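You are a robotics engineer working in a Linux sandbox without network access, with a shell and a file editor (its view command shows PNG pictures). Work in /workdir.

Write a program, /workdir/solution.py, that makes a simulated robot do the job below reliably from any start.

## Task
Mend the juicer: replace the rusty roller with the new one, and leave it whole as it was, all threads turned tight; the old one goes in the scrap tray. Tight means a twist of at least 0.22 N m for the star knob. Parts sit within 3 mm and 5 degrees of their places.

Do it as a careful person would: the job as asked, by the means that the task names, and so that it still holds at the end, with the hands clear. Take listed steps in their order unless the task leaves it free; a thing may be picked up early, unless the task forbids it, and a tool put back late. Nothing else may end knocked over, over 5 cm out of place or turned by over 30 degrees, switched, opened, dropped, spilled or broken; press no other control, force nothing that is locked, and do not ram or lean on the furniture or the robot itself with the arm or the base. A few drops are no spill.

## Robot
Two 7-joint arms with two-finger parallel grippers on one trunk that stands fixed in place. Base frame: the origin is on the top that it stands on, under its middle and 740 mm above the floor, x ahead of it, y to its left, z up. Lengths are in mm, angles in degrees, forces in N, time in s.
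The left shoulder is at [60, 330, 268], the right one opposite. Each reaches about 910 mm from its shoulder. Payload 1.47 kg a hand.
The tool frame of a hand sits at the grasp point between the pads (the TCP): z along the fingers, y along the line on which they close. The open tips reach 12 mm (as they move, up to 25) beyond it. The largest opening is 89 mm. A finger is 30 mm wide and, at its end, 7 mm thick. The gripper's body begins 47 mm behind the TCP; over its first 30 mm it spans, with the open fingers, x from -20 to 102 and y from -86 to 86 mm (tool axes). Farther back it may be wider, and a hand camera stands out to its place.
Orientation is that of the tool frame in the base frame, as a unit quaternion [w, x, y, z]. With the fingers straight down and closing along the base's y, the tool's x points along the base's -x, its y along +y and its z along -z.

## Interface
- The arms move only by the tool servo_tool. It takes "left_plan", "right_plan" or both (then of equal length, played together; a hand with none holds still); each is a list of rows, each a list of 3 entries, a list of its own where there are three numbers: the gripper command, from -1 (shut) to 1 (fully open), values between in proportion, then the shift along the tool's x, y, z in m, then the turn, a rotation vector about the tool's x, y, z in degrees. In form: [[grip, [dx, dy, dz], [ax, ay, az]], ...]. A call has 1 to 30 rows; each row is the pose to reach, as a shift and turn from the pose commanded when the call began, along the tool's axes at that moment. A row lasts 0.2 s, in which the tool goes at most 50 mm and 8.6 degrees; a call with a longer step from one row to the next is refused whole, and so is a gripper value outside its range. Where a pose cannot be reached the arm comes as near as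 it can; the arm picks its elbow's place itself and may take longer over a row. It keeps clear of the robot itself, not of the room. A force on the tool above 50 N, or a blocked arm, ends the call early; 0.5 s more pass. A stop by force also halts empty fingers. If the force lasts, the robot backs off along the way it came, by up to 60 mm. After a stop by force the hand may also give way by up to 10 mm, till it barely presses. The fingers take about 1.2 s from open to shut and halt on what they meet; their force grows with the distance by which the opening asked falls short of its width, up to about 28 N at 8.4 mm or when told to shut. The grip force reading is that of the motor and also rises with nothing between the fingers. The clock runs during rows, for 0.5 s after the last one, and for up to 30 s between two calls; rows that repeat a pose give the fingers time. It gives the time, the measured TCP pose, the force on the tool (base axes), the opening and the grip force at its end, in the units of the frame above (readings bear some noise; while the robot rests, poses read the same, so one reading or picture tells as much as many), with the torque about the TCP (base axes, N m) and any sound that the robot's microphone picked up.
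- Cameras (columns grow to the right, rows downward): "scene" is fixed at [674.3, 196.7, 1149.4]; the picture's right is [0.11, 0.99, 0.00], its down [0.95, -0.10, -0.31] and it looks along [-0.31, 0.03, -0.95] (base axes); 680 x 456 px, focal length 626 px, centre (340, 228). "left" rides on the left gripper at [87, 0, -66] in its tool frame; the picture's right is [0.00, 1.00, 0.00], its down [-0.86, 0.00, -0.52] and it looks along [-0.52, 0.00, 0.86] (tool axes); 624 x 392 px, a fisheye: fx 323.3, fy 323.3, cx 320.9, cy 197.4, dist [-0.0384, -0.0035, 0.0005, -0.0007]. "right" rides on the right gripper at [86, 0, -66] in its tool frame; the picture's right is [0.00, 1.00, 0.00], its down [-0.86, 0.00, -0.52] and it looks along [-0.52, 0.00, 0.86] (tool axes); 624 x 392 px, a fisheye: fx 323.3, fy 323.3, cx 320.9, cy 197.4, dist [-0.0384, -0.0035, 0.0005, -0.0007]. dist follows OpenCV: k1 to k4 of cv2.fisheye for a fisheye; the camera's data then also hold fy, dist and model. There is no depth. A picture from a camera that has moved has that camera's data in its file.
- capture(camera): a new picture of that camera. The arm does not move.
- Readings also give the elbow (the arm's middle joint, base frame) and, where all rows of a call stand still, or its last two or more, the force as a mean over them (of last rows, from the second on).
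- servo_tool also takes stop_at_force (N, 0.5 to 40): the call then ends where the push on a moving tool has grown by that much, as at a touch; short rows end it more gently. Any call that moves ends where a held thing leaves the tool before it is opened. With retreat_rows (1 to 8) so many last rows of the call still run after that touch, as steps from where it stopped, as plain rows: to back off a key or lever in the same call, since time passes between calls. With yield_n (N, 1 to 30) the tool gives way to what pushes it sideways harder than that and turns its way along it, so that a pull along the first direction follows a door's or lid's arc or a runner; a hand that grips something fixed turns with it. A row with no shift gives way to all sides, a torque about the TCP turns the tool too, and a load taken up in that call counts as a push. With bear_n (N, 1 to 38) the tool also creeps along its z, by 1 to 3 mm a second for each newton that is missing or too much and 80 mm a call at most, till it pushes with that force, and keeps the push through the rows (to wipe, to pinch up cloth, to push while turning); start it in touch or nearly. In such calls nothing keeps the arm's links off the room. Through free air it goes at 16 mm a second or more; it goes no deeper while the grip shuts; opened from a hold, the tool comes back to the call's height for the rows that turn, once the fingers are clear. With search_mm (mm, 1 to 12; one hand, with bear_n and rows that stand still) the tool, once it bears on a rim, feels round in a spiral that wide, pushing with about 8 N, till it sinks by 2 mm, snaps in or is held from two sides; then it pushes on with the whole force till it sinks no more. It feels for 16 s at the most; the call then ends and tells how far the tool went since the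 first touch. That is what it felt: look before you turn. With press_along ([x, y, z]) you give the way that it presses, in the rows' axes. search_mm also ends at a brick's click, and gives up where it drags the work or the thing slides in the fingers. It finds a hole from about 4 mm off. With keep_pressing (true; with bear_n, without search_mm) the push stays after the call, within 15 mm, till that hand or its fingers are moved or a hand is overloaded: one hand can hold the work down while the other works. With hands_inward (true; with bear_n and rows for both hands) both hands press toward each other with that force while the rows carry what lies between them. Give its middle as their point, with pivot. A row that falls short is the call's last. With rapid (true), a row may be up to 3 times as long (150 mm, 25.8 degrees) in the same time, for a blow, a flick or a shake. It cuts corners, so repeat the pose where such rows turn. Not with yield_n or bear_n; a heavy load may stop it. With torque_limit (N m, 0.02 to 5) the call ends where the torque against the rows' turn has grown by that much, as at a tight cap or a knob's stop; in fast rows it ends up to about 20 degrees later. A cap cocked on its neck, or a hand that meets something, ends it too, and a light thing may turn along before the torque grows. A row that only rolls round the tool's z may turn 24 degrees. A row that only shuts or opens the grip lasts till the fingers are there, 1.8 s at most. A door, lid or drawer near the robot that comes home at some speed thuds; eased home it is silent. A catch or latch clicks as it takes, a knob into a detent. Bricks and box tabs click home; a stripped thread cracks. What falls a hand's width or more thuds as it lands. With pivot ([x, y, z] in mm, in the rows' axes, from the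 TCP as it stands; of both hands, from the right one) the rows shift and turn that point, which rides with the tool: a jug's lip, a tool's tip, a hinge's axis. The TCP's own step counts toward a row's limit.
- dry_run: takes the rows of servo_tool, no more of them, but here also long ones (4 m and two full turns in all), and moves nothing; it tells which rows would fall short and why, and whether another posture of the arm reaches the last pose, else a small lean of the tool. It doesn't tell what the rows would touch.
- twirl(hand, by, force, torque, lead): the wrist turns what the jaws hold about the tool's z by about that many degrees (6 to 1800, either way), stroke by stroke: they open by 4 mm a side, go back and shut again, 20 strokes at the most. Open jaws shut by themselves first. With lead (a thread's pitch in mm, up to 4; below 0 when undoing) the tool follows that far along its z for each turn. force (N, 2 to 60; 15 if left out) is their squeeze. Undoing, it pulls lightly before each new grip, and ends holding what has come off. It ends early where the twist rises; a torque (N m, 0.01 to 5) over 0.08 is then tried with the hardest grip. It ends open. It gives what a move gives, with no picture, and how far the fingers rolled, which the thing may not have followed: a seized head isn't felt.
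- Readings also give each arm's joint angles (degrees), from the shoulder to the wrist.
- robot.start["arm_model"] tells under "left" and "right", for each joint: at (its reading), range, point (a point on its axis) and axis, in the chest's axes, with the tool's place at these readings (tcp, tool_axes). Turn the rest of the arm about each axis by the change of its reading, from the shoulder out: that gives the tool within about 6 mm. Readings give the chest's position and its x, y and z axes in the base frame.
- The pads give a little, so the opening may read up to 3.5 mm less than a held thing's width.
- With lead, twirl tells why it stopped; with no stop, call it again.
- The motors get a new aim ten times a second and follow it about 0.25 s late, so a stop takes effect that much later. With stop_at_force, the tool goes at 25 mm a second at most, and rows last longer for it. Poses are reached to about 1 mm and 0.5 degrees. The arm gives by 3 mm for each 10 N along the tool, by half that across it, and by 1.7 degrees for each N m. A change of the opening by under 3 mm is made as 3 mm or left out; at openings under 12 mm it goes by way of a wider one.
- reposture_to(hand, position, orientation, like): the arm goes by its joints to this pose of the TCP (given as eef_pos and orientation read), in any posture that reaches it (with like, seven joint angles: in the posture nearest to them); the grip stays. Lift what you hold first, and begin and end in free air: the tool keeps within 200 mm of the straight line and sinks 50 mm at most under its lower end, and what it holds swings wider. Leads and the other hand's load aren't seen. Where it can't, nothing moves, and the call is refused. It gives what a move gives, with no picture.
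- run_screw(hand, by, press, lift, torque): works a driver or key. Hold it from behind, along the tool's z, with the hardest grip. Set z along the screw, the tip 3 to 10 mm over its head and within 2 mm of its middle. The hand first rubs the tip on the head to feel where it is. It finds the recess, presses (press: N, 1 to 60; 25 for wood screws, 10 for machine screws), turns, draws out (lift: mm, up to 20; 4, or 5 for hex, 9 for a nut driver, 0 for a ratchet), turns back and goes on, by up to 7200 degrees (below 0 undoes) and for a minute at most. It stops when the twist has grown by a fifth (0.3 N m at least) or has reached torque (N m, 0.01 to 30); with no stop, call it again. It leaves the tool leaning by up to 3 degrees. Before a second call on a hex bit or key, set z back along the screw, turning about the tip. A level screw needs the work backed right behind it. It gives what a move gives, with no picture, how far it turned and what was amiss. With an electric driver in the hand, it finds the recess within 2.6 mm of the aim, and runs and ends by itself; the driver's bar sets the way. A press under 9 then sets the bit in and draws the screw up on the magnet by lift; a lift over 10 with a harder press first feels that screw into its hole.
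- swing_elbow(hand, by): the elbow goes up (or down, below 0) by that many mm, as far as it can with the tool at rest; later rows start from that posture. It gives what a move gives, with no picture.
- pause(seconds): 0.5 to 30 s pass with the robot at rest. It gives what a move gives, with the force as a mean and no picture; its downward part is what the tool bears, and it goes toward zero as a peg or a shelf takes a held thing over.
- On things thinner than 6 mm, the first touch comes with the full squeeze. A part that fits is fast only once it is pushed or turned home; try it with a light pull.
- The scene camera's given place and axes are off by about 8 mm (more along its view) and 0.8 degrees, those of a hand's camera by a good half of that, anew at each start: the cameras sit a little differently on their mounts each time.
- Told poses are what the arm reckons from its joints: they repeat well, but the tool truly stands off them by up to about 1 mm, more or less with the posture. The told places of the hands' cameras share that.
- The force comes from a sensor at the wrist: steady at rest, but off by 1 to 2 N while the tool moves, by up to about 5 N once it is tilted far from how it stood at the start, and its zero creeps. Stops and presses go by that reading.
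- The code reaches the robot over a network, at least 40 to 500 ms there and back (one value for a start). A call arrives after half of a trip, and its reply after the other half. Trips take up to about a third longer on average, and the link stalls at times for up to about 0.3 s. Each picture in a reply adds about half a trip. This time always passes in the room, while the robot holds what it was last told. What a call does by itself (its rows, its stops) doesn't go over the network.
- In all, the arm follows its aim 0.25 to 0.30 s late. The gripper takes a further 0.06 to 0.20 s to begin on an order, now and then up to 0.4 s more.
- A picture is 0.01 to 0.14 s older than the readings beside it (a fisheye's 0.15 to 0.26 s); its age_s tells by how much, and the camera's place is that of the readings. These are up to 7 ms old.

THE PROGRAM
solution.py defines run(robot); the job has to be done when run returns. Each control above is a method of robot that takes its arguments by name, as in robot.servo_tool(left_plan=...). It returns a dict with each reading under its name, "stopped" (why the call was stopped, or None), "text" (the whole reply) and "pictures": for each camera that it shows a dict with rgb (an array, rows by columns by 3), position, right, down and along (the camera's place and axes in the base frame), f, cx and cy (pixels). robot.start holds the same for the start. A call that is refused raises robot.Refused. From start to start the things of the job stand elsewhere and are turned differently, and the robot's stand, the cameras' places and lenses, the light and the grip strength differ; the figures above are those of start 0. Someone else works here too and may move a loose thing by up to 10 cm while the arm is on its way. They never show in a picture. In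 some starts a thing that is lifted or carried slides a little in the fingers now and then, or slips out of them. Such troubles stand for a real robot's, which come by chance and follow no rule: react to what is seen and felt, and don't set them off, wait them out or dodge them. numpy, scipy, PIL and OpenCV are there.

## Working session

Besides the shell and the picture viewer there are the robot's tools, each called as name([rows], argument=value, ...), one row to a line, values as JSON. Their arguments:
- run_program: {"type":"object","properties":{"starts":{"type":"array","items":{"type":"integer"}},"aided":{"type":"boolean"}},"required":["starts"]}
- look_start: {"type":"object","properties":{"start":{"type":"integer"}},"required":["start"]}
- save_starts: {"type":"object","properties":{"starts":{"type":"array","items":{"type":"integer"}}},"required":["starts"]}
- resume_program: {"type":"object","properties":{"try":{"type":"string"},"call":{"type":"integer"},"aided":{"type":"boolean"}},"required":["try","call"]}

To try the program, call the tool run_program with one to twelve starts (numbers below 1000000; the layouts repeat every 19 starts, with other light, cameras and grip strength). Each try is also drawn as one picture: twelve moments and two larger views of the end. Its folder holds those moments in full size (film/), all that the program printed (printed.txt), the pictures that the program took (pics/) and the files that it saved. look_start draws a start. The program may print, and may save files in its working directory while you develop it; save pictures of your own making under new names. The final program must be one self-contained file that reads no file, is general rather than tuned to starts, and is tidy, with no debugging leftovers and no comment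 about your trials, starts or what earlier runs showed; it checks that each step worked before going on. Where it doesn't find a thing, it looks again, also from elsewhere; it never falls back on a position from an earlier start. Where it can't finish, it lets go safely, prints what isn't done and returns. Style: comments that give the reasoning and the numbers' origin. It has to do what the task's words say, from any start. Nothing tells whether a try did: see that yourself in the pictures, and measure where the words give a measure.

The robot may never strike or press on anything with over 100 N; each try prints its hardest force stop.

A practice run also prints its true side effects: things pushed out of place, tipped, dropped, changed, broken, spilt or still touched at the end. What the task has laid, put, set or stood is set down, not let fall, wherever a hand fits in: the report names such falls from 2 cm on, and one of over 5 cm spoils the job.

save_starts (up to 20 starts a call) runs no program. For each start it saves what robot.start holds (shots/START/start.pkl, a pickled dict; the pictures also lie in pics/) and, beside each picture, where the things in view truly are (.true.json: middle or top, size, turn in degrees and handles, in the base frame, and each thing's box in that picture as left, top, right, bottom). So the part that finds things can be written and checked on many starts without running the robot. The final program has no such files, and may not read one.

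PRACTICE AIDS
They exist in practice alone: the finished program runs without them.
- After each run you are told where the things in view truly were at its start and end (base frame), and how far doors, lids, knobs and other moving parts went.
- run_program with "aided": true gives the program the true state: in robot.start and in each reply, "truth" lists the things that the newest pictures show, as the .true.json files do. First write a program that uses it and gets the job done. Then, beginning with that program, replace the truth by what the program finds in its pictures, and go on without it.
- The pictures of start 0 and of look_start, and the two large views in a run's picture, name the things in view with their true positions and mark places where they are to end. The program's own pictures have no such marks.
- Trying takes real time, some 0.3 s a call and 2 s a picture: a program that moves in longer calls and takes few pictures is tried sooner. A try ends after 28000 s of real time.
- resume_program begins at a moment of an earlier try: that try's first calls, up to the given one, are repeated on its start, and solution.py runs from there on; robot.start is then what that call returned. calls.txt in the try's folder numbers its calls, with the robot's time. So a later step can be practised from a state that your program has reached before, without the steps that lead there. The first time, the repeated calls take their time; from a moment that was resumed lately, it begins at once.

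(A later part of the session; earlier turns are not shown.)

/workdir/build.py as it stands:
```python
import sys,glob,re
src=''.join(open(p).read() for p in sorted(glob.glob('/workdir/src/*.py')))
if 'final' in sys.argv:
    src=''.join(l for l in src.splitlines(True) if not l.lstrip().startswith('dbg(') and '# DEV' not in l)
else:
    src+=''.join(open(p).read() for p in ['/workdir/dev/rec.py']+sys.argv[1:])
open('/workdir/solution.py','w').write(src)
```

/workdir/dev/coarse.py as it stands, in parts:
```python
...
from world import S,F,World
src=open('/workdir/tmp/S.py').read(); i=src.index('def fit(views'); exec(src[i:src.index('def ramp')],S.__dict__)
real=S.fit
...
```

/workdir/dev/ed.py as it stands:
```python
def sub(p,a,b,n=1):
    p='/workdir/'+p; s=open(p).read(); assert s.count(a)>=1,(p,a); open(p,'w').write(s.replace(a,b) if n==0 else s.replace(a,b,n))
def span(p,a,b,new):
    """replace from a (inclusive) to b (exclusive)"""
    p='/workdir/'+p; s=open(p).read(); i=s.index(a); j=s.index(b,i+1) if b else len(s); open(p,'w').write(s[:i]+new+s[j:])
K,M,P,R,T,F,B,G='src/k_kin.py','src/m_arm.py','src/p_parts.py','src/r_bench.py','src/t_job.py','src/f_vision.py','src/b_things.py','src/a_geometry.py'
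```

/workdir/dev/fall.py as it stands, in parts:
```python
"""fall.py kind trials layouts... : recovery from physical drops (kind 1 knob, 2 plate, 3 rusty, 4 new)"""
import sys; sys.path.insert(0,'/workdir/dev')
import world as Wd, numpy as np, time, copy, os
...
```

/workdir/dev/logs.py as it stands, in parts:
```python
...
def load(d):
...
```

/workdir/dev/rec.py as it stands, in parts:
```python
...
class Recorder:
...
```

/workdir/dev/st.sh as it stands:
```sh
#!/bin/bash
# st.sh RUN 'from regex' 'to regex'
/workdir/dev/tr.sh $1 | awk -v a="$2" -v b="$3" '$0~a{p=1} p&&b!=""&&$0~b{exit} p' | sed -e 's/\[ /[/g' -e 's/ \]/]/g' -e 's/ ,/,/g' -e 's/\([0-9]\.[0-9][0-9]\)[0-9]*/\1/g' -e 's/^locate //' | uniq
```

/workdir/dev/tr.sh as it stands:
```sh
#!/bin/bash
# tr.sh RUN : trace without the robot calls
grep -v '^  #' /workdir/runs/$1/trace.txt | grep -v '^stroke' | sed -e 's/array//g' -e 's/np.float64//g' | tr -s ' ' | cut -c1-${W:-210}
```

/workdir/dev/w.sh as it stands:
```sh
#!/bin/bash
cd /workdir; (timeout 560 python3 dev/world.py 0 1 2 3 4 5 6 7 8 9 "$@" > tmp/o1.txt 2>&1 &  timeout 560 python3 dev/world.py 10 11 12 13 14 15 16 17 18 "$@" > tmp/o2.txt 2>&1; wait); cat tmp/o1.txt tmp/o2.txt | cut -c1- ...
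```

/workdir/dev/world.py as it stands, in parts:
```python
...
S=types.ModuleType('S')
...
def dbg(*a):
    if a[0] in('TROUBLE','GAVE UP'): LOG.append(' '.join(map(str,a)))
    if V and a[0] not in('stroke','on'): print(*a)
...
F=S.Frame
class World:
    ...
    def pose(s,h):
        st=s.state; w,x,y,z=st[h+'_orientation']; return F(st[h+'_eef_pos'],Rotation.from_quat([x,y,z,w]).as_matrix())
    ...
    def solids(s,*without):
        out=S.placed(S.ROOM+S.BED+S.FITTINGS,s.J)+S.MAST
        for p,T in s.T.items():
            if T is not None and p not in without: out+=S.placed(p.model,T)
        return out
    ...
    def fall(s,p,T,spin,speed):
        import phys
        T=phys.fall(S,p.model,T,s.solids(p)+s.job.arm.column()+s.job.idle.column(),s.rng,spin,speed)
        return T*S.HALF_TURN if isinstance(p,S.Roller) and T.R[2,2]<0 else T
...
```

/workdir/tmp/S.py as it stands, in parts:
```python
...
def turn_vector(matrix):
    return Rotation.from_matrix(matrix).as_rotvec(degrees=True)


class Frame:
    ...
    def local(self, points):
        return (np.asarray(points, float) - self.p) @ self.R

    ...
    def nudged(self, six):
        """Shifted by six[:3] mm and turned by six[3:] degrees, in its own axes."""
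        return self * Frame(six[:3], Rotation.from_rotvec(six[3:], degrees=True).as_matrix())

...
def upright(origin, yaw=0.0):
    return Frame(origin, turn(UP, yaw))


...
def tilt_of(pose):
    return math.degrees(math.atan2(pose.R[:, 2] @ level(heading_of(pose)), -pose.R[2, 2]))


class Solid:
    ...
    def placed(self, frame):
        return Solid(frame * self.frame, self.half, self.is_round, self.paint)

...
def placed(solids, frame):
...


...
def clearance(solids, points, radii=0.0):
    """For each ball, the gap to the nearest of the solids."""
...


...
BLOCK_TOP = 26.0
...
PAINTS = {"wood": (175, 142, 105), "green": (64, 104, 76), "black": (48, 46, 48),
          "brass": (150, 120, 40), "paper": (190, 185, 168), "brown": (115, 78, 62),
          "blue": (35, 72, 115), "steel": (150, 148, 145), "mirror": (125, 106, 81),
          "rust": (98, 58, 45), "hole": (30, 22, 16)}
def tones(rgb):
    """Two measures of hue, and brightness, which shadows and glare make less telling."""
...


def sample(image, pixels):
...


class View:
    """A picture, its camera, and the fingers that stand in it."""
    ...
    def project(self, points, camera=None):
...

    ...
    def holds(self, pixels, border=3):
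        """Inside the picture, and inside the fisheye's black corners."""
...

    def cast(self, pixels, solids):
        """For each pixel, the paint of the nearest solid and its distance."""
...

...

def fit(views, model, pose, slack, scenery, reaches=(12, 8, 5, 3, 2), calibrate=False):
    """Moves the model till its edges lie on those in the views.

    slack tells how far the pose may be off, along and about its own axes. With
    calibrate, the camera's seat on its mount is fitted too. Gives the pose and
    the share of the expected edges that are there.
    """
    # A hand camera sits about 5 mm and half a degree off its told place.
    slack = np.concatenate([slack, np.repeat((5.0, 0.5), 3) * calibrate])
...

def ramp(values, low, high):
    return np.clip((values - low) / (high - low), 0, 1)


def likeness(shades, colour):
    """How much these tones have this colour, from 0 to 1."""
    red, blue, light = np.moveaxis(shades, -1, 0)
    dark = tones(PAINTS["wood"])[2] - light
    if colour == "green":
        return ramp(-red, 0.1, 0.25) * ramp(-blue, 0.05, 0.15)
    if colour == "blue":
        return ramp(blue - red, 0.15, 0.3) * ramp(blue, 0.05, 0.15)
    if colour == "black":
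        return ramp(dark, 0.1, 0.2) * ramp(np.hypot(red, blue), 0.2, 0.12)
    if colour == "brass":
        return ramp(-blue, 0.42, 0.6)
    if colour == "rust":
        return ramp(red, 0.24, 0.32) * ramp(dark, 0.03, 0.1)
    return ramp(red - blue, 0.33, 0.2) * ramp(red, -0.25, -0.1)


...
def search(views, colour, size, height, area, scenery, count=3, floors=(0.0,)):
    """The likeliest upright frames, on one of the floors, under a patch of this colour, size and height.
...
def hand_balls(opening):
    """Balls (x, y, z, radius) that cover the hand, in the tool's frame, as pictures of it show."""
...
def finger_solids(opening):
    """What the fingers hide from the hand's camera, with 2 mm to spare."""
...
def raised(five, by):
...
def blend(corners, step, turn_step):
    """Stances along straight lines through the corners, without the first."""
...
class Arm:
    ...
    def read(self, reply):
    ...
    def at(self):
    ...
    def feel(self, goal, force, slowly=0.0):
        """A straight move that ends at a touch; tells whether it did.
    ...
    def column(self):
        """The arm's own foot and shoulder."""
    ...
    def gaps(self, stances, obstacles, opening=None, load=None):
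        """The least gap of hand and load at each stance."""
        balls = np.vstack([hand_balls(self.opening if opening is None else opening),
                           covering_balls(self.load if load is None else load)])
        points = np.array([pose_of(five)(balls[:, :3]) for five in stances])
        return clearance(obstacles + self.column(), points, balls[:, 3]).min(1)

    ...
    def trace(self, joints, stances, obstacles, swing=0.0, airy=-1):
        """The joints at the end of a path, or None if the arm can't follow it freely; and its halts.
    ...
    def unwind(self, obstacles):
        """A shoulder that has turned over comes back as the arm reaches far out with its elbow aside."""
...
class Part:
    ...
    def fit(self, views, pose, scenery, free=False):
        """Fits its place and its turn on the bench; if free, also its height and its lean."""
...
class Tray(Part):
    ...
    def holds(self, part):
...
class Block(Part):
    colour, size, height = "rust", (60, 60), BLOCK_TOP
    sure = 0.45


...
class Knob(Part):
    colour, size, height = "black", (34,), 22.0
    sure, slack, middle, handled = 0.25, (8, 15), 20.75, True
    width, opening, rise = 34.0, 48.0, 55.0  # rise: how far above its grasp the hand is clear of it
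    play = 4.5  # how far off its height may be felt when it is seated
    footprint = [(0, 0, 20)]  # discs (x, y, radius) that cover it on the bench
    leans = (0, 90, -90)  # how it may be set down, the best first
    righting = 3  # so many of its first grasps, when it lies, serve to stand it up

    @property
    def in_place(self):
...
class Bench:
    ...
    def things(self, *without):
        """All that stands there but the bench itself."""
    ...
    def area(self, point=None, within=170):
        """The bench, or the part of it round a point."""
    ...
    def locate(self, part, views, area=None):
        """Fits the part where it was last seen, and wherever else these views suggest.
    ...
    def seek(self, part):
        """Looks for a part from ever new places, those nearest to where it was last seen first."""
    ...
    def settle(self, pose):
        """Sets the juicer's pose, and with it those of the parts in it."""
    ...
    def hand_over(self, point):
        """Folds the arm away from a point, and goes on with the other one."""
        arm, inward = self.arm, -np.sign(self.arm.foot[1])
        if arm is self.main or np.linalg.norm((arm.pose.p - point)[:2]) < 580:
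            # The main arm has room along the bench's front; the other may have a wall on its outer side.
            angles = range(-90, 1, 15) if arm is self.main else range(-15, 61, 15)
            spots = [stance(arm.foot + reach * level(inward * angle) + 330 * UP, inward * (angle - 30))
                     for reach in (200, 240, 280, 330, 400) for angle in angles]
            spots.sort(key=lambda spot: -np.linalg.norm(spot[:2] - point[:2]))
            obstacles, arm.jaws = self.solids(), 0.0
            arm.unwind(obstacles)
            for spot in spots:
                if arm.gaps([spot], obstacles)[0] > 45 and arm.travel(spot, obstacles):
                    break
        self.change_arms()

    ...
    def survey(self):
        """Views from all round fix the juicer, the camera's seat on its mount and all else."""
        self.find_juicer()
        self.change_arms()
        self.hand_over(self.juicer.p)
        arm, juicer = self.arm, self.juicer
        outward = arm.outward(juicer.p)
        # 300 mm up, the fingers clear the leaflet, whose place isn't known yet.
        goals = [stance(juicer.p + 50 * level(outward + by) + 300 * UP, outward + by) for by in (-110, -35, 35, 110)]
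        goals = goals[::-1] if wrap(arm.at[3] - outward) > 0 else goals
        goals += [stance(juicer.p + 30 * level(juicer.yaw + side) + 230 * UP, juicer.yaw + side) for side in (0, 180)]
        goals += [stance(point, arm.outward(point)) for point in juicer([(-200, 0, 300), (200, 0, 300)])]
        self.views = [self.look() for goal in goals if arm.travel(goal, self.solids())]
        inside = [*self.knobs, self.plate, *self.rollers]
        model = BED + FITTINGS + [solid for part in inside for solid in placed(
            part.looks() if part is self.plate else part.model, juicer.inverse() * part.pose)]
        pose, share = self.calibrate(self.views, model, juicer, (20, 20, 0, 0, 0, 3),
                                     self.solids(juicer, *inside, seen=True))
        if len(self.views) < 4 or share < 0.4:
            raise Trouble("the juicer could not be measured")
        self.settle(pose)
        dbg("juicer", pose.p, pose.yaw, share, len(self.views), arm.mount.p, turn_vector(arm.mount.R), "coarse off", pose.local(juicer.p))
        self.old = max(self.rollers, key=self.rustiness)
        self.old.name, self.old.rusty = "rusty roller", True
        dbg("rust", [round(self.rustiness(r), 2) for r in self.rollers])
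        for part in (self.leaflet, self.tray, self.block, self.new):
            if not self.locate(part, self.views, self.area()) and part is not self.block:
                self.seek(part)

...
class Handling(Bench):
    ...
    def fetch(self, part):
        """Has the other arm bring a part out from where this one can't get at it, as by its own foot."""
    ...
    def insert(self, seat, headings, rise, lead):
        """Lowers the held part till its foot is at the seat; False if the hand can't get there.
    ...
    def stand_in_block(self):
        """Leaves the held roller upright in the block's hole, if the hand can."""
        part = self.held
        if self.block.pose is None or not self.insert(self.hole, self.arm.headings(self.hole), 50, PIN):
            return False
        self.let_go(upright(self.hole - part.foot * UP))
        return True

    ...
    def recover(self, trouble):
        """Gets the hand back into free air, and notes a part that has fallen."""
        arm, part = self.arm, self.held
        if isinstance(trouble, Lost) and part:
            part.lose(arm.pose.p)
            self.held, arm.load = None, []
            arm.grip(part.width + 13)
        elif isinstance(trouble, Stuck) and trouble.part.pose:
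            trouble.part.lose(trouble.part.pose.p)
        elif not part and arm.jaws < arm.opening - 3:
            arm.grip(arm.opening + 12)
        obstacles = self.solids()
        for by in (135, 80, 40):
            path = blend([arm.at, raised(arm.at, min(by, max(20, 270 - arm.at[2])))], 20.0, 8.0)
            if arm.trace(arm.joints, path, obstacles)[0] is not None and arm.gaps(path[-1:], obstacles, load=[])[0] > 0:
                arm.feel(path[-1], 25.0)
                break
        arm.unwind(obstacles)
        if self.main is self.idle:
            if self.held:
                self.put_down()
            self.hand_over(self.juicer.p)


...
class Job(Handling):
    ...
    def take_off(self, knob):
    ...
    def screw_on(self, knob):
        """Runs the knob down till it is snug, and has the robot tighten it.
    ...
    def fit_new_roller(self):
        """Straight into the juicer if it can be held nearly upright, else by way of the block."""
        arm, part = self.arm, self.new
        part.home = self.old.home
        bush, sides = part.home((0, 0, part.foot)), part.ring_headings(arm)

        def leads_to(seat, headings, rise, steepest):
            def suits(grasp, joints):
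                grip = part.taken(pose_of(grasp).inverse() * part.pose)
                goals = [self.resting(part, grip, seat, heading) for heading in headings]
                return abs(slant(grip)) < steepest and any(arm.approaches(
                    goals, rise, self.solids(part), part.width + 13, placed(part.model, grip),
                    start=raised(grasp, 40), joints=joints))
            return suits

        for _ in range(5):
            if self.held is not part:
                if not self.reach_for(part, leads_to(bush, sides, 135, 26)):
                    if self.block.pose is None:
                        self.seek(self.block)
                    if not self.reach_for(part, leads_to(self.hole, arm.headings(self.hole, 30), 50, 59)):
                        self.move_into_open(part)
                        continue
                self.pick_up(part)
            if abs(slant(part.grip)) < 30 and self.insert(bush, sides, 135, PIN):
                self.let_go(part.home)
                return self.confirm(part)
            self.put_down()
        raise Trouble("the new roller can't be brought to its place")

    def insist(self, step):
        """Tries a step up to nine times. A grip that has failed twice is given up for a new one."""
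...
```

```bash
cd /workdir && kill -- -$(cat /tmp/bash_jobs.1000/939743073498/pid) 2>/dev/null; python3 - <<'EOF'
import sys; sys.path.insert(0,'/workdir/dev')
from ed import *
sub(P,"sure, slack, middle, handled = 0.25,","sure, slack, middle, handled = 0.34,")
span(T,'''        for by in (135, 80, 40):
            path = blend([arm.at''','''        arm.unwind(obstacles)
        if self.main''','''        least = min(arm.gaps([arm.at], obstacles, load=[])[0] - 3, 5)
        for by in (135, 80, 40):
            path = blend([arm.at, raised(arm.at, min(by, max(20, 270 - arm.at[2])))], 10.0, 8.0)
            if arm.trace(arm.joints, path, obstacles)[0] is not None and arm.gaps(path, obstacles, load=[]).min() > least:
                arm.feel(path[-1], 25.0)
                break
''')
EOF
SEED=5 ONLY=21 python3 dev/fall.py 3 24 4; SEED=5 ONLY=6 python3 dev/fall.py 1 24 8
cat > dev/e9.py <<'EOF'

# ---- experiment: the other arm fetches a parked knob ----
def run(robot):
    robot=Recorder(robot); job=Job(robot)
    job.insist(job.survey)
    knob=min(job.knobs,key=lambda k:np.linalg.norm(k.pose.p-job.idle.foot))
    job.insist(lambda: job.take_off(knob))
    dbg('STEP fetch')
    try: dbg('fetched',job.fetch(knob),job.arm.hand,job.idle.mount.p,turn_vector(job.idle.mount.R))
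    except Trouble as t: dbg('TROUBLE',t); job.recover(t)
    dbg('STEP on')
    job.insist(lambda: job.screw_on(knob))
    print('done')
EOF
python3 build.py dev/e9.py
```

```text
4 21 HO 2 [-151.7  -48.6   22. ] [0.4 0.9 0. ] ok t=279 cpu=18 tr=1 (np.float64(-10.8), 'hand <module>/insist/recover/feel/play') 
failed 0 of 1
8 6 HO 13 [-118.  -109.4    7.8] [-0.9 -0.1  0.5] FAILED the star knob is out of reach t=552 cpu=47 tr=9 (np.float64(-6.3), 'hand <module>/insist/recover/feel/play') 
failed 1 of 1
```

```bash
cd /workdir && V=1 SEED=5 ONLY=21 python3 dev/fall.py 3 24 4 | tail -8 | cut -c1-250; cat > tmp/q2.py <<'EOF'
import sys,os; sys.path.insert(0,'/workdir/dev')
import world as Wd, numpy as np, traceback
from world import S
old=Wd.World.servo_tool
def st(s,**k):
    w=s.worst[0]; h='left' if 'left_plan' in k else 'right'; P0=s.pose(h); r=old(s,**k)
    if s.worst[0]<min(w,0):
        arm=[a for a in s.job.arms if a.hand==h][0]; other=[a for a in s.job.arms if a.hand!=h][0]
        for N in (P0,s.pose(h)):
            b=S.hand_balls(s.state[h+'_opening']); gs=[(S.clearance([x],N(b[:,:3]),b[:,3]).min().round(1),x.paint,x.half) for x in s.solids()+other.solids()+arm.column()]
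            print(h,s.J.local(N.p),S.tilt_of(N),min(gs,key=lambda g:g[0]))
    return r
Wd.World.servo_tool=st
sys.argv=['fall']+sys.argv[1:]; exec(open('dev/fall.py').read())
EOF
SEED=5 ONLY=21 python3 tmp/q2.py 3 24 4 | cut -c1-200
```

```text
TROUBLE the rusty roller is out of reach ['scrap', 'move_into_open', 'take', 'fetch', 'move_into_open', 'take']
grip rusty roller [ 0.  0. 24.] [ 0. -1. -0.]
parked rusty roller 0.0 [114.5   0. ]
grip rusty roller [ 0.  0. 12.] [-1. -0. -0.]
tray touch 0.0 [-45.  18.] 7
swung [0. 0. 0.] [ 0.  0. -0.]
4 21 HO 2 [-151.7  -48.6   22. ] [0.4 0.9 0. ] ok t=279 cpu=16 tr=1 (np.float64(-10.8), 'hand <module>/insist/recover/feel/play') 
failed 0 of 1
left [-232.3  -20.   180. ] 0.0 (np.float64(2.5), 'white', array([ 90. ,  90. , 148.9]))
left [-232.3  -20.   270. ] 0.0 (np.float64(-10.8), 'white', array([ 90. ,  90. , 148.9]))
4 21 HO 2 [-151.7  -48.6   22. ] [0.4 0.9 0. ] ok t=279 cpu=16 tr=1 (np.float64(-10.8), 'hand insist/recover/feel/play/call') 
failed 0 of 1
```

```bash
cd /workdir && sed -n '/def recover/,/^def slant/p' src/t_job.py; grep -n "sure, slack, middle" src/p_parts.py
```

```text
    def recover(self, trouble):
        """Gets the hand back into free air, and notes a part that has fallen."""
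        arm, part = self.arm, self.held
        if isinstance(trouble, Lost) and part:
            part.lose(arm.pose.p)
            self.held, arm.load = None, []
            arm.grip(part.width + 13)
        elif isinstance(trouble, Stuck) and trouble.part.pose:
            trouble.part.lose(trouble.part.pose.p)
        elif not part and arm.jaws < arm.opening - 3:
            arm.grip(arm.opening + 12)
        obstacles = self.solids()
        least = min(arm.gaps([arm.at], obstacles, load=[])[0] - 3, 5)
        for by in (135, 80, 40):
            path = blend([arm.at, raised(arm.at, min(by, max(20, 270 - arm.at[2])))], 10.0, 8.0)
            if arm.trace(arm.joints, path, obstacles)[0] is not None and arm.gaps(path, obstacles, load=[]).min() > least:
                arm.feel(path[-1], 25.0)
                break
        arm.unwind(obstacles)
        if self.main is self.idle:
            if self.held:
                self.put_down()
            self.hand_over(self.juicer.p)


def slant(grip):
103:    sure, slack, middle, handled = 0.34, (8, 15), 20.75, True
```

```bash
cd /workdir && python3 - <<'EOF'
import sys; sys.path.insert(0,'/workdir/dev')
from ed import *
sub(M,"hand_balls(self.opening if opening is None else opening)","hand_balls(max(self.opening, self.jaws) if opening is None else opening)")
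EOF
SEED=5 ONLY=21 python3 tmp/q2.py 3 24 4 | cut -c1-200; dev/w.sh | cut -c1-90 | awk '$4!="ok" || NF>10'; python3 build.py dev/e9.py
```

```text
4 21 HO 6 [-151.7  -48.6   22. ] [0.4 0.9 0. ] ok t=479 cpu=41 tr=3  
failed 0 of 1
```

run_program(starts=[258,3,12,6], aided=true)

```text
start 258: the program ran to its end; ended at 593 s after 260 calls; force stops 0; side effects: none; picture: runs/031_start258/film.png
truly, at the start (base frame, mm): roller middle [285.0, -318.0, 82.0], turned -45.0 degrees; roller middle [309.0, -538.0, 62.0], turned -86.0 degrees; roller middle [330.0, -306.0, 82.0], turned -45.0 degrees; green cheek plate middle [316.0, -321.0, 145.0], turned -45.0 degrees; star knob middle [252.0, -266.0, 145.0], turned -45.0 degrees; star knob middle [370.0, -385.0, 145.0], turned -45.0 degrees; rusty roller middle [318.0, -352.0, 82.0], turned -45.0 degrees; cane scrap top [141.0, -127.0, 4.0], turned -45.0 degrees; leaflet middle [424.0, -68.0, 133.0], turned -62.0 degrees; scrap tray middle [141.0, -127.0, 18.0], turned -45.0 degrees
truly, at the end (base frame, mm): roller middle [285.0, -318.0, 82.0], turned -45.0 degrees; roller middle [309.0, -538.0, 62.0], turned -86.0 degrees; roller middle [330.0, -306.0, 82.0], turned -45.0 degrees; green cheek plate middle [316.0, -321.0, 145.0], turned -45.0 degrees; star knob middle [252.0, -266.0, 145.0], turned 155.0 degrees; star knob middle [370.0, -385.0, 145.0], turned -45.0 degrees; rusty roller middle [318.0, -352.0, 82.0], turned -45.0 degrees; cane scrap top [141.0, -127.0, 4.0], turned -45.0 degrees; scrap tray middle [141.0, -127.0, 18.0], turned -45.0 degrees; leaflet middle [424.0, -68.0, 133.0], turned -62.0 degrees
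done

start 3: the program ran to its end; ended at 459 s after 238 calls; force stops 0; side effects: none; picture: runs/031_start3/film.png
truly, at the start (base frame, mm): roller middle [318.0, 285.0, 82.0], turned 45.0 degrees; roller middle [178.0, 429.0, 62.0], turned -94.0 degrees; roller middle [306.0, 330.0, 82.0], turned 45.0 degrees; green cheek plate middle [321.0, 316.0, 145.0], turned 45.0 degrees; star knob middle [266.0, 252.0, 145.0], turned 45.0 degrees; star knob middle [385.0, 371.0, 145.0], turned 45.0 degrees; rusty roller middle [352.0, 318.0, 82.0], turned 45.0 degrees; cane scrap top [127.0, 141.0, 4.0], turned 45.0 degrees
truly, at the end (base frame, mm): roller middle [318.0, 285.0, 82.0], turned 45.0 degrees; roller middle [178.0, 429.0, 62.0], turned -94.0 degrees; roller middle [306.0, 330.0, 82.0], turned 45.0 degrees; green cheek plate middle [321.0, 316.0, 145.0], turned 45.0 degrees; star knob middle [266.0, 252.0, 145.0], turned -99.0 degrees; star knob middle [385.0, 371.0, 145.0], turned 45.0 degrees; rusty roller middle [352.0, 318.0, 82.0], turned 45.0 degrees; cane scrap top [127.0, 141.0, 4.0], turned 45.0 degrees; scrap tray middle [127.0, 141.0, 18.0], turned 45.0 degrees; leaflet middle [23.0, 574.0, 133.0], turned 44.0 degrees
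done

start 12: the program crashed; ended at 427 s after 251 calls; force stops 0; side effects: cane knob is still touched; picture: runs/031_start12/film.png
truly, at the start (base frame, mm): roller middle [318.0, 281.0, 82.0], turned -135.0 degrees; roller middle [67.0, 148.0, 62.0], turned 141.0 degrees; roller middle [330.0, 236.0, 82.0], turned -135.0 degrees; green cheek plate middle [316.0, 250.0, 145.0], turned -135.0 degrees; star knob middle [370.0, 314.0, 145.0], turned -135.0 degrees; star knob middle [252.0, 195.0, 145.0], turned -135.0 degrees; rusty roller middle [285.0, 248.0, 82.0], turned -135.0 degrees; cane scrap top [509.0, 424.0, 4.0], turned -135.0 degrees; leaflet middle [600.0, 78.0, 133.0], turned -126.0 degrees; scrap tray middle [509.0, 424.0, 18.0], turned -135.0 degrees
truly, at the end (base frame, mm): roller middle [318.0, 281.0, 82.0], turned -135.0 degrees; roller middle [67.0, 148.0, 62.0], turned 141.0 degrees; roller middle [330.0, 236.0, 82.0], turned -135.0 degrees; green cheek plate middle [316.0, 250.0, 145.0], turned -135.0 degrees; star knob middle [370.0, 314.0, 145.0], turned -135.0 degrees; star knob middle [198.0, 86.0, 40.0], turned 74.0 degrees; rusty roller middle [285.0, 248.0, 82.0], turned -135.0 degrees; cane scrap top [509.0, 424.0, 4.0], turned -135.0 degrees; leaflet middle [600.0, 78.0, 133.0], turned -126.0 degrees
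Traceback (most recent call last):
  File "solution.py", line 2246, in run
    try: dbg('fetched',job.fetch(knob),job.arm.hand,job.idle.mount.p,turn_vector(job.idle.mount.R))
                       ~~~~~~~~~^^^^^^
  File "solution.py", line 1633, in fetch
    self.move_into_open(part)
    ~~~~~~~~~~~~~~~~~~~^^^^^^
  File "solution.py", line 1640, in move_into_open
    self.put_down()
    ~~~~~~~~~~~~~^^
  File "solution.py", line 1821, in put_down
    self.park()
    ~~~~~~~~~^^
  File "solution.py", line 1774, in park
    raise Trouble(f"the {part.name} did not come to rest on the bench")
<run_path>.Trouble: the star knob did not come to rest on the bench

During handling of the above exception, another exception occurred:

Traceback (most recent call last):
  File "solution.py", line 2247, in run
    except Trouble as t: dbg('TROUBLE',t); job.recover(t)
                                           ~~~~~~~~~~~^^^
  File "solution.py", line 1844, in recover
    self.put_down()
    ~~~~~~~~~~~~~^^
  File "solution.py", line 1821, in put_down
    self.park()
    ~~~~~~~~~^^
  File "solution.py", line 1774, in park
    raise Trouble(f"the {part.name} did not come to rest on the bench")
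<run_path>.Trouble: the star knob did not come to rest on the bench

start 6: the program ran to its end; ended at 452 s after 250 calls; force stops 0; side effects: none; picture: runs/031_start6/film.png
truly, at the start (base frame, mm): roller middle [285.0, -318.0, 82.0], turned -45.0 degrees; roller middle [396.0, -570.0, 62.0], turned -64.0 degrees; roller middle [330.0, -306.0, 82.0], turned -45.0 degrees; green cheek plate middle [316.0, -321.0, 145.0], turned -45.0 degrees; star knob middle [252.0, -266.0, 145.0], turned -45.0 degrees; star knob middle [370.0, -385.0, 145.0], turned -45.0 degrees; rusty roller middle [318.0, -352.0, 82.0], turned -45.0 degrees; cane scrap top [141.0, -127.0, 4.0], turned -45.0 degrees; leaflet middle [611.0, -148.0, 133.0], turned -28.0 degrees
truly, at the end (base frame, mm): roller middle [285.0, -318.0, 82.0], turned -45.0 degrees; roller middle [396.0, -570.0, 62.0], turned -64.0 degrees; roller middle [330.0, -306.0, 82.0], turned -45.0 degrees; green cheek plate middle [316.0, -321.0, 145.0], turned -45.0 degrees; star knob middle [252.0, -266.0, 145.0], turned 146.0 degrees; star knob middle [370.0, -385.0, 145.0], turned -45.0 degrees; rusty roller middle [318.0, -352.0, 82.0], turned -45.0 degrees; cane scrap top [141.0, -127.0, 4.0], turned -45.0 degrees; scrap tray middle [141.0, -127.0, 18.0], turned -45.0 degrees; leaflet middle [611.0, -148.0, 133.0], turned -28.0 degrees
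done
```

```bash
cd /workdir && dev/st.sh 031_start12 STEP "" | grep -v "^on\|^true" | cut -c1-200;  dev/tr.sh 031_start12 | head -12 | cut -c1-200; for r in 258 3 6; do dev/st.sh 031_start$r "STEP fetch" "STEP on" | cut -c1-170; done
```

```text
STEP fetch
star knob 1 2 [0.59, 0.58] (([199.51, 80.6, -0.]), ([0., 0., 1.]), -35.5) 1.0 err [0.3 0.5 -0.] star k tilt 0
star knob 1 2 [0.58, 0.54] (([199.6, 80.54, 0.]), ([0., 0., 1.]), 143.4) 0.1 err [0.2 0.5 0.] star k tilt 0
star knob 2 7 [0.94, 0.79, 0.78, 0.0, 0.0] (([199.51, 80.32, 0.]), ([0., 0., 1.]), 81.7) None err [0.1 0.7 0.] star k tilt 0
star knob 3 10 [0.68, 0.67, 0.65, 0.57, 0.57] (([199.92, 80.57, 0.]), ([0., 0., 1.]), -156.5) 0.5 err [0. 0.2 0.] star k tilt 0
star knob 1 3 [0.68, 0.67, 0.0] (([199.47, 80.74, 0.]), ([0., 0., 1.]), -156.4) 0.5 err [0.4 0.4 0.] star k tilt 0
star knob 1 2 [0.56, 0.56] (([199.33, 80.65, 0.]), ([0., 0., 1.]), -155.8) 0.2 err [0.5 0.6 0.] star k tilt 0
star knob 2 7 [0.93, 0.79, 0.78, 0.21, 0.0] (([199.66, 80.29, 0.]), ([0., 0., 1.]), 82.2) None err [-0. 0.6 0.] star k tilt 0
star knob 3 10 [0.67, 0.67, 0.66, 0.58, 0.58] (([199.78, 80.47, 0.]), ([0., 0., 1.]), -156.6) 0.2 err [0. 0.4 0.] star k tilt 0
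star knob 1 2 [0.7, 0.69] (([199.75, 80.74, 0.]), ([0., 0., 1.]), 143.7) 0.3 err [0.3 0.2 0.] star k tilt 0
star knob 1 2 [0.6, 0.59] (([199.33, 80.36, 0.]), ([0., 0., 1.]), 144.5) 0.6 err [0.3 0.8 0.] star k tilt 0
star knob 2 7 [0.94, 0.82, 0.82, 0.2, 0.0] (([199.65, 80.48, -0.]), ([0., 0., 1.]), 25.3) None err [0.1 0.5 0.] star k tilt 0
star knob 3 10 [0.72, 0.71, 0.71, 0.62, 0.61] (([200., 80.61, 0.]), ([0., 0., 1.]), -156.9) 0.4 err [-0. 0.1 0.] star k tilt 0
star knob 1 3 [0.5, 0.49, 0.0] (([199.33, 80.72, 0.]), ([0., 0., 1.]), -97.7) 0.7 err [0.5 0.5 0.] star k tilt 0
star knob 1 2 [0.55, 0.54] (([199.12, 80.43, 0.]), ([0., 0., 1.]), -155.9) 0.4 err [0.5 0.9 0.] star k tilt 0
star knob 2 7 [0.93, 0.82, 0.81, 0.17, 0.0] (([199.54, 80.37, 0.]), ([0., 0., 1.]), 25.6) None err [0.1 0.6 0.] star k tilt 0
star knob 3 10 [0.66, 0.65, 0.65, 0.56, 0.56] (([199.56, 80.65, -0.]), ([0., 0., 1.]), 25.4) 0.3 err [0.3 0.4 0.] star k tilt 0
star knob 1 2 [0.65, 0.64] (([199.71, 80.53, 0.]), ([0., 0., 1.]), 24.1) 0.2 err [0.1 0.4 0.] star k tilt 0
star knob 1 2 [0.64, 0.62] (([199.6, 80.55, 0.]), ([0., 0., 1.]), 24.9) 0.1 err [0.2 0.5 0.] star k tilt 0
grip star knob [0.25 -0.02 29.9] [-0. 0. -1.]
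 held err [-0.35 -0.72 0.] tilt 0 slant 0.1
parked star knob 26.10 [116.62 -0.09]
TROUBLE the star knob did not come to rest on the bench
parked star knob 25.90 [116.62 -0.09]
juicer [311.46 255.52 0. ] -135.0166780578076 0.7730891719745223 8 [ 0.84 -3.78 7.22] [-0.14 0.08 -0.04] coarse off [11.21 18.39 0. ]
rust [0.28, 0.02, 0.02]
locate leaflet 8 4 [0.81, 0.81, 0.3, 0.25] (([-64.6, 236.3, 0. ]), ([0., 0., 1.]), 9.0) None 
locate scrap tray 8 3 [0.75, 0.35, 0.31] (([-262.68, 19.12, 0. ]), ([0., 0., 1.]), 0.1) None 
locate block 8 0 [] None None 
locate new roller 8 19 [0.9, 0.9, 0.76, 0.75, 0.75] (([248.85, -97.79, 62. ]), ([0., 0., 1.]), 0.1) None err [-0.7 0.8 0. ] roller tilt 0
locate star knob 1 1 [0.85] (([ 84.61, 0.13, 131. ]), ([0., 0., 1.]), 58.9) 0.6 err [-0.3 0.6 -0. ] star k tilt 0
locate star knob 1 1 [0.81] (([ 84.44, 0.29, 131. ]), ([0., 0., 1.]), 119.7) 0.2 err [-0.1 0.6 -0. ] star k tilt 0
grip star knob [ 0.12 0.03 30. ] [ 0. -0. -1.]
 held err [-0.63 0.33 -1.2 ] tilt 0 slant -0.1
parked star knob -1.2994930848097184 [-58.54 0.09]
locate star knob 1 2 [0.55, 0.54] (([199.69, 79.57, 0. ]), ([0., 0., 1.]), -33.9) 1.0 err [-0.5 1.1 0. ] star k tilt 0
STEP fetch
star knob 1 4 [0.83, 0.81, 0.0, 0.0] (([-259.8, 140.4, 0.]), ([0., 0., 1.]), -32.1) 0.9 err [0.5 -0.8 0.] star k tilt 0
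star knob 1 4 [0.74, 0.73, 0.0, 0.0] (([-259.34, 140.47, 0.]), ([0., 0., 1.]), -31.2) 0.5 err [0.9 -1.1 0.] star k tilt 0
grip star knob [0.2 0.03 30.3] [-0. -0. -1.]
 held err [-0.47 0.21 -0.] tilt 0 slant 0.1
parked star knob -0.00 [-65.95 -0.06]
star knob 1 3 [0.83, 0.82, 0.0] (([-259.99, 139.82, 0.]), ([0., 0., 1.]), 26.9) 0.2 err [-0. -0.1 0.] star k tilt 0
fetched True right [-4.02 -0.89 -1.] [0.04 -0.15 -0.04]
STEP fetch
star knob 1 2 [0.68, 0.67] (([-200.9, -119.33, 0.]), ([0., 0., 1.]), 140.4) 1.5 err [-0.9 -0.8 0.] star k tilt 0
star knob 1 2 [0.69, 0.67] (([-201.38, -119.47, 0.]), ([0., 0., 1.]), 140.2) 0.5 err [-1.2 -1.2 0.] star k tilt 0
grip star knob [-0.09 0.07 30.5] [0. -0. -1.]
 held err [1.64 0.8 0.] tilt 0 slant -0.1
parked star knob 0.10 [64.14 0.12]
star knob 1 2 [0.74, 0.7] (([-219.77, -119.87, 0.]), ([0., 0., 1.]), 140.3) 0.2 err [-0.9 -1.5 0.] star k tilt 0
fetched True left [5.28 2.59 3.82] [-0.12 0.23 0.02]
STEP fetch
star knob 1 2 [0.57, 0.55] (([-79.02, 122.35, 0.]), ([0., 0., 1.]), 47.2) 2.6 err [1.6 0.2 0.] star k tilt 0
star knob 1 2 [0.52, 0.51] (([-78.45, 122.93, 0.]), ([0., 0., 1.]), 46.9) 0.8 err [2.5 0.2 0.] star k tilt 0
grip star knob [-0.34 0. 29.7] [0. 0. -1.]
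 held err [-2.44 0.39 0.] tilt 0 slant -0.0
parked star knob -0.19 [-62.81 0.]
star knob 1 2 [0.64, 0.62] (([-119.48, 120.28, 0.]), ([0., 0., 1.]), 47.0) 0.3 err [1.6 -1.7 0.] star k tilt 0
fetched True right [-5.89 4.48 -0.07] [-0.19 -0.25 -0.03]
```

```bash
cd /workdir && grep -h "locate block" runs/0[123][0-9]_start*/trace.txt | awk '{print $3,$4,$5}' | tr -d '[],' | awk '{printf "%s ", ($3==""?"NONE":$3)} END{print ""}'; grep -l "locate block 8 0\|locate block . . \[0\.[0-3]" runs/0[123][0-9]_start*/trace.txt; cat dev/logs.py | head -30; grep -n capture runs/031_start12/trace.txt | head -12 | cut -c1-60
```

```text
NONE (array(219.99 NONE (array(220.02 (array(219.73 (array(220.7 (array(220.4 (array(220.14 (array(220.24 (array(219.85 (array(219.94 (array(220.03 (array(220.67 (array(219.82 0.91 0.95 0.74 0.73 0.56 NONE NONE NONE NONE 0.85 0.74 0.75 0.87 0.78 0.83 0.85 0.6 0.83 0.72 0.82 0.66 NONE 0.83 0.64 0.76 0.82 0.94 0.75 0.85 0.76 0.96 0.8 0.83 0.77 0.83 NONE 0.62 NONE NONE NONE NONE NONE 0.98 0.79 0.81 0.86 0.73 0.72 0.67 0.77 0.8 NONE 0.83 0.94 0.71 
runs/019_start5/trace.txt
runs/021_start13/trace.txt
runs/030_start21/trace.txt
runs/030_start24/trace.txt
runs/031_start12/trace.txt
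import pickle,cv2,numpy as np,sys,glob
def load(d):
    out=[]; f=open(glob.glob(f'/workdir/runs/{d}/log.pkl')[0],'rb')
    while True:
        try: e=pickle.load(f)
        except (EOFError,pickle.UnpicklingError): break
        for p in (e[2].get('pictures') or {}).values():
            p['rgb']=cv2.imdecode(np.frombuffer(p.pop('png'),np.uint8),1)
        out.append(e)
    return out
def shots(d):
    """(call number, tag, camera, picture, last readings, truth)"""
    L=load(d); last=L[0][2]; out=[]
    for n,(name,k,rep,tag) in enumerate(L):
        if 'left_eef_pos' in rep and name!='dry_run': last=rep
        if name=='capture': out.append((n,tag,k['camera'],rep['pictures'][k['camera']],last,rep.get('truth')))
    return L[0][2],out
def sheet(ims,out,cols=3,k=1.0):
    r=[]
    for t,im in ims:
        im=cv2.resize(im[:,:,::-1].copy(),(int(624*k),int(392*k)),interpolation=cv2.INTER_CUBIC if k>1 else cv2.INTER_AREA)
        cv2.putText(im,t,(8,20),0,0.6,(0,255,255),2); r.append(im)
    while len(r)%cols: r.append(np.zeros_like(r[0]))
    cv2.imwrite(out,np.vstack([np.hstack(r[i:i+cols]) for i in range(0,len(r),cols)]))
if __name__=='__main__':
    d=sys.argv[1]; sel=sys.argv[4:]
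    _,S=shots(d)
    if len(sel)==1 and '-' in sel[0]: a,b=map(int,sel[0].split('-')); sel=[str(i) for i in range(a,b+1)]
    sheet([(f'{n} {tag}',p['rgb']) for n,tag,c,p,_,_ in S if not sel or str(n) in sel or tag in sel],'/workdir/tmp/a.png',int(sys.argv[2]),float(sys.argv[3]))
6:  #8 capture {'camera': 'left'} survey/find_juicer/look_do
9:  #12 capture {'camera': 'left'} survey/find_juicer/look_d
15:  #21 capture {'camera': 'left'} survey/look
17:  #24 capture {'camera': 'left'} survey/look
19:  #27 capture {'camera': 'left'} survey/look
22:  #31 capture {'camera': 'left'} survey/look
25:  #35 capture {'camera': 'left'} survey/look
32:  #45 capture {'camera': 'left'} survey/look
35:  #49 capture {'camera': 'left'} survey/look
39:  #54 capture {'camera': 'left'} survey/look
47:  #58 capture {'camera': 'left'} take_off/reach_for/desce
50:  #60 capture {'camera': 'left'} take_off/reach_for/desce
```

```bash
cd /workdir && cat > tmp/q3.py <<'EOF'
import sys,glob,re,pickle; sys.path.insert(0,'/workdir/dev')
import numpy as np,cv2,logs
import world as Wd
from world import S,F,World
D={}
for d in sorted(glob.glob('runs/02[1-4]_start*')+glob.glob('runs/03*_start*')):
    r=d.split('/')[1]; i=int(r.split('start')[1])
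    try: tr=open(d+'/trace.txt').read()
    except: continue
    ns=[int(x) for x in re.findall(r'#(\d+) capture .* survey/look',tr)][:8]
    if len(ns)<6: continue
    f=open(d+'/log.pkl','rb'); P=[]; last=None
    for n in range(max(ns)+1):
        name,k,rep,tag=pickle.load(f)
        if 'left_eef_pos' in rep and name!='dry_run': last=rep
        if n in ns: p=rep['pictures'][k['camera']]; h=k['camera']; P.append((p,[last[h+x] for x in ('_eef_pos','_orientation','_opening')]))
    m=re.search(r'juicer \[(.*?)\] (\S+) \S+ \d+ \[(.*?)\] \[(.*?)\]',tr)
    fl=lambda s:np.array([float(x) for x in s.split()])
    D[r]=dict(P=P,J=(fl(m[1]),float(m[2])),mount=np.r_[fl(m[3]),fl(m[4])],found='locate block 8 0' not in tr,i=i)
pickle.dump(D,open('tmp/surveys.pkl','wb')); print(len(D))
EOF
python3 tmp/q3.py; cat > tmp/q4.py <<'EOF'
import sys,pickle; sys.path.insert(0,'/workdir/dev')
import numpy as np,cv2
import world as Wd
from world import S,F
from scipy.spatial.transform import Rotation
D=pickle.load(open('tmp/surveys.pkl','rb'))
def views(d):
    out=[]
    for p,(pos,(w,x,y,z),op) in d['P']:
        p=dict(p); p['rgb']=cv2.imdecode(np.frombuffer(p['png'],np.uint8),1)
        out.append(S.View(p,F().nudged(d['mount']),S.placed(S.finger_solids(op),F(pos,Rotation.from_quat([x,y,z,w]).as_matrix()))))
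    return out
if __name__=='__main__':
  ims=[]
  for r,d in D.items():
    J=S.upright(*d['J']); V=views(d); pts=J([(220+x,20+y,26) for x in(-20,0,20) for y in(-20,20)]); wood=J([(220+x,20+y,0) for x in(-20,0,20) for y in(-55,55)]); T=[];Wo=[];best=None
    for v in V:
        px=v.project(pts); ok=v.holds(px)&(v.cast(px,S.placed(S.BED+S.PLATE,J))[0]=='none')
        if ok.all():
            T.append(np.median(S.sample(v.balanced,px[None])[0],0)); Wo.append(np.median(S.sample(v.balanced,v.project(wood)[None])[0],0))
            c=px.mean(0); 
            if best is None or np.linalg.norm(c-(320,190))<best[0]: best=(np.linalg.norm(c-(320,190)),v,c)
    T=np.array(T); w=S.tones(S.PAINTS['wood'])
    print(r,d['found'],len(T),np.round((np.median(T,0)-w)*100),np.round((np.median(Wo,0)-w)*100),'like',S.likeness(T,'rust').round(1))
    if not d['found'] or len(ims)<2:
        _,v,c=best; ims.append(cv2.getRectSubPix(v.rgb,(200,160),tuple(c.astype(float))).astype(np.uint8)[:,:,::-1])
  cv2.imwrite('tmp/a.png',np.hstack(ims))
EOF
python3 tmp/q4.py | cut -c1-130
```

```text
30
021_start12 True 5 [ 0. 13. -8.] [-6.  5. -5.] like [0.  0.  0.1 0.  0. ]
021_start13 False 4 [-12.  15.  -5.] [-5.  5. -1.] like [0. 0. 0. 0.]
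021_start14 True 6 [-1. 13. -9.] [-4.  4. -2.] like [0.  0.  0.1 0.  0.  0. ]
021_start15 True 5 [ 2. 14. -8.] [-7.  7. -4.] like [0.  0.  0.1 0.  0. ]
021_start16 True 5 [  2.  14. -10.] [-5.  8. -6.] like [0.  0.  0.3 0.  0. ]
021_start18 True 5 [  1.  13. -11.] [-2.  6. -5.] like [0.  0.  0.1 0.  0. ]
021_start3 True 6 [ -8.   9. -16.] [-4.  5. -1.] like [0.  0.1 0.  0.  0.  0. ]
021_start6 True 6 [-1. 15. -9.] [-4.  5.  1.] like [0.  0.  0.1 0.  0.  0. ]
024_start19 True 6 [ -7.  12. -17.] [-6.  6. -6.] like [0.  0.3 0.  0.  0.  0. ]
024_start20 True 5 [  2.  13. -11.] [-7.  6. -8.] like [0.  0.  0.2 0.  0. ]
024_start22 True 6 [ -4.  11. -18.] [-6.  5. -4.] like [0.  0.3 0.  0.  0.  0. ]
024_start23 True 6 [-0. 13. -8.] [-5.  4. -0.] like [0.  0.  0.1 0.  0.  0. ]
024_start25 True 6 [ 1. 15. -9.] [-4.  4. -2.] like [0.  0.  0.2 0.  0.  0. ]
024_start27 True 6 [ 0. 13. -9.] [-5.  6. -6.] like [0.  0.  0.1 0.  0.  0. ]
024_start33 True 6 [-1. 12. -9.] [-5.  4. -1.] like [0.  0.  0.1 0.  0.  0. ]
030_start21 False 4 [ 0. 15. -5.] [-4.  5. -1.] like [0. 0. 0. 0.]
030_start226 True 4 [ 0. 15. -6.] [-5.  5. -2.] like [0. 0. 0. 0.]
030_start24 False 6 [-1. 13. -8.] [-5.  4. -3.] like [0.2 0.  0.  0.  0.  0. ]
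030_start242 True 6 [-0. 13. -9.] [-5.  4. -2.] like [0.1 0.  0.  0.  0.  0. ]
030_start26 True 5 [ 2. 14. -9.] [-8. 11. -5.] like [0.  0.  0.2 0.  0. ]
030_start272 True 6 [-1. 13. -9.] [-5.  4. -3.] like [0.1 0.  0.  0.  0.  0. ]
030_start28 True 6 [-1. 13. -9.] [-5.  4. -3.] like [0.2 0.  0.  0.  0.  0.1]
030_start31 True 4 [-1. 16. -6.] [-5.  5. -3.] like [0. 0. 0. 0.]
030_start36 True 5 [ 1. 12. -7.] [-8.  5. -3.] like [0.2 0.  0.  0.  0. ]
030_start43 True 6 [ 1. 14. -8.] [-4.  4. -3.] like [0.1 0.  0.  0.  0.  0. ]
030_start63 True 6 [-1. 12. -9.] [-5.  4. -1.] like [0.2 0.  0.  0.  0.  0. ]
031_start12 False 5 [ 1. 15. -8.] [-2.  4. -3.] like [0. 0. 0. 0. 0.]
031_start258 True 6 [-1. 13. -9.] [-5.  4. -3.] like [0.1 0.  0.  0.  0.  0. ]
031_start3 True 6 [ -7.  10. -17.] [-3.  5. -3.] like [0.  0.1 0.  0.  0.  0. ]
031_start6 True 6 [ -2.  14. -10.] [-4.  5. -3.] like [0.2 0.  0.  0.  0.  0. ]
```

View /workdir/tmp/a.png

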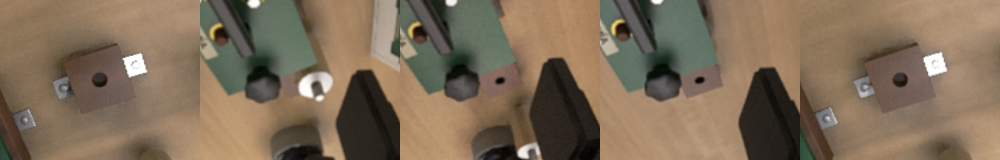

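```bash
cd /workdir && python3 - <<'EOF'
import sys; sys.path.insert(0,'/workdir/dev')
from ed import *
sub(F,'''    if colour == "rust":
''','''    if colour == "brown":
        # It is but a little pinker than the wood, whose shadows are greyer instead.
        return ramp(red + blue + 0.6 * dark, -0.02, 0.04) * ramp(red, 0.05, 0.11)
    if colour == "rust":
''')
sub(P,'''"rust", (60, 60), BLOCK_TOP''','''"brown", (60, 60), BLOCK_TOP''')
sub(R,''' and part is not self.block:
''',''':
''')
sub(T,'''self.block.pose is None or not self.insert(self.hole''','''not self.insert(self.hole''')
sub(T,'''                    if self.block.pose is None:
                        self.seek(self.block)
''','')
EOF
cat > tmp/q5.py <<'EOF'
import sys,pickle,time; sys.path.insert(0,'/workdir/tmp'); sys.path.insert(0,'/workdir/dev')
from q4 import *
src=open('/workdir/tmp/S.py').read(); i=src.index('def fit(views'); exec(src[i:src.index('def ramp')],S.__dict__)
W=Wd.World(0); out=[]
for r,d in list(D.items())[int(sys.argv[1])::2]:
    W=Wd.World(d['i']%19); job=S.Job(W); J=S.upright(*d['J']); job.main=job.arm; job.arm,job.idle=sorted(job.arms,key=lambda a:np.linalg.norm(a.foot-J.p)); job.idle.solids=lambda:[]; job.settle(J); V=views(d)
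    L=[]; S.dbg=lambda *a:L.append(a); S.dbg_err=lambda *a:''
    for p in (job.leaflet,job.tray,job.block): ok=job.locate(p,V,job.area())
    g=np.array([(x,y,0) for x in range(-400,401,20) for y in range(-240,300,20)]); pts=J(g); free=S.clearance(job.things(),pts+5*S.UP)>15
    def bare(cols):
        scenery,wood,other=job.solids(seen=True),0,0
        for view in V:
            px=view.project(pts); shown=view.holds(px)&(view.cast(px,scenery)[0]=='wood'); sh=S.sample(view.balanced,px[None])[0]
            st=sum(S.likeness(sh,c) for c in cols)>0.5; wood,other=wood+(shown&~st),other+(shown&st)
        return (wood>other)[free].mean().round(2)
    print(r,ok,L[-1][4],ok and J.local(job.block.pose.p),bare(("grey","green","blue","rust")),bare(("grey","green","blue","brown")),flush=True)
EOF
(python3 tmp/q5.py 0 > tmp/o1.txt 2>&1 & python3 tmp/q5.py 1 > tmp/o2.txt 2>&1; wait); cat tmp/o1.txt tmp/o2.txt | cut -c1-120
```

```text
021_start12 True [0.66, 0.14, 0.12] [219.9  20.    0. ] 0.96 0.96
021_start14 True [0.83, 0.25, 0.21] [220.   20.1   0. ] 0.95 0.95
021_start16 True [0.76, 0.27, 0.24] [220.2  20.1   0. ] 0.94 0.94
021_start3 True [0.94, 0.26, 0.23] [220.1  20.2   0. ] 0.96 0.95
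024_start19 True [0.85, 0.15, 0.09] [220.3  20.    0. ] 0.96 0.95
024_start22 True [0.96, 0.29, 0.2] [220.1  20.2   0. ] 0.96 0.94
024_start25 True [0.83, 0.25, 0.22] [220.   20.1   0. ] 0.96 0.94
024_start33 True [0.83, 0.25, 0.17] [220.3  20.    0. ] 0.95 0.95
030_start226 True [0.63, 0.12, 0.09] [220.   20.1   0. ] 0.94 0.93
030_start242 True [0.78, 0.19, 0.09] [220.5  20.3   0. ] 0.95 0.95
030_start272 True [0.86, 0.26, 0.22] [220.2  20.    0. ] 0.96 0.95
030_start31 True [0.71, 0.23, 0.15] [220.6  20.    0. ] 0.97 0.96
030_start43 True [0.77, 0.31, 0.2] [219.9  19.8   0. ] 0.95 0.94
031_start12 True [0.77, 0.18, 0.17] [220.3  20.1   0. ] 0.96 0.96
031_start3 True [0.95, 0.27, 0.18] [219.8  20.4   0. ] 0.96 0.96
021_start13 False [0.34, 0.14, 0.1] False 0.94 0.93
021_start15 True [0.64, 0.16, 0.14] [220.2  20.    0. ] 0.94 0.93
021_start18 True [0.81, 0.22, 0.21] [220.3  20.    0. ] 0.94 0.94
021_start6 True [0.75, 0.21, 0.15] [220.3  19.6   0. ] 0.96 0.95
024_start20 True [0.76, 0.25, 0.2] [220.1  19.7   0. ] 0.94 0.93
024_start23 True [0.8, 0.2, 0.19] [220.3  20.    0. ] 0.96 0.96
024_start27 True [0.77, 0.18, 0.13] [220.1  19.9   0. ] 0.92 0.92
030_start21 True [0.54, 0.15, 0.09] [220.7  20.1   0. ] 0.96 0.96
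030_start24 True [0.76, 0.21, 0.18] [220.4  20.2   0. ] 0.96 0.95
030_start26 True [0.8, 0.28, 0.06] [220.2  19.9   0. ] 0.92 0.91
030_start28 True [0.73, 0.23, 0.11] [220.3  20.3   0. ] 0.93 0.93
030_start36 True [0.68, 0.15, 0.13] [220.8  19.9   0. ] 0.94 0.94
030_start63 True [0.79, 0.22, 0.16] [220.3  20.1   0. ] 0.96 0.95
031_start258 True [0.83, 0.22, 0.21] [220.   19.9   0. ] 0.94 0.94
031_start6 True [0.71, 0.22, 0.18] [220.3  19.7   0. ] 0.95 0.95
```

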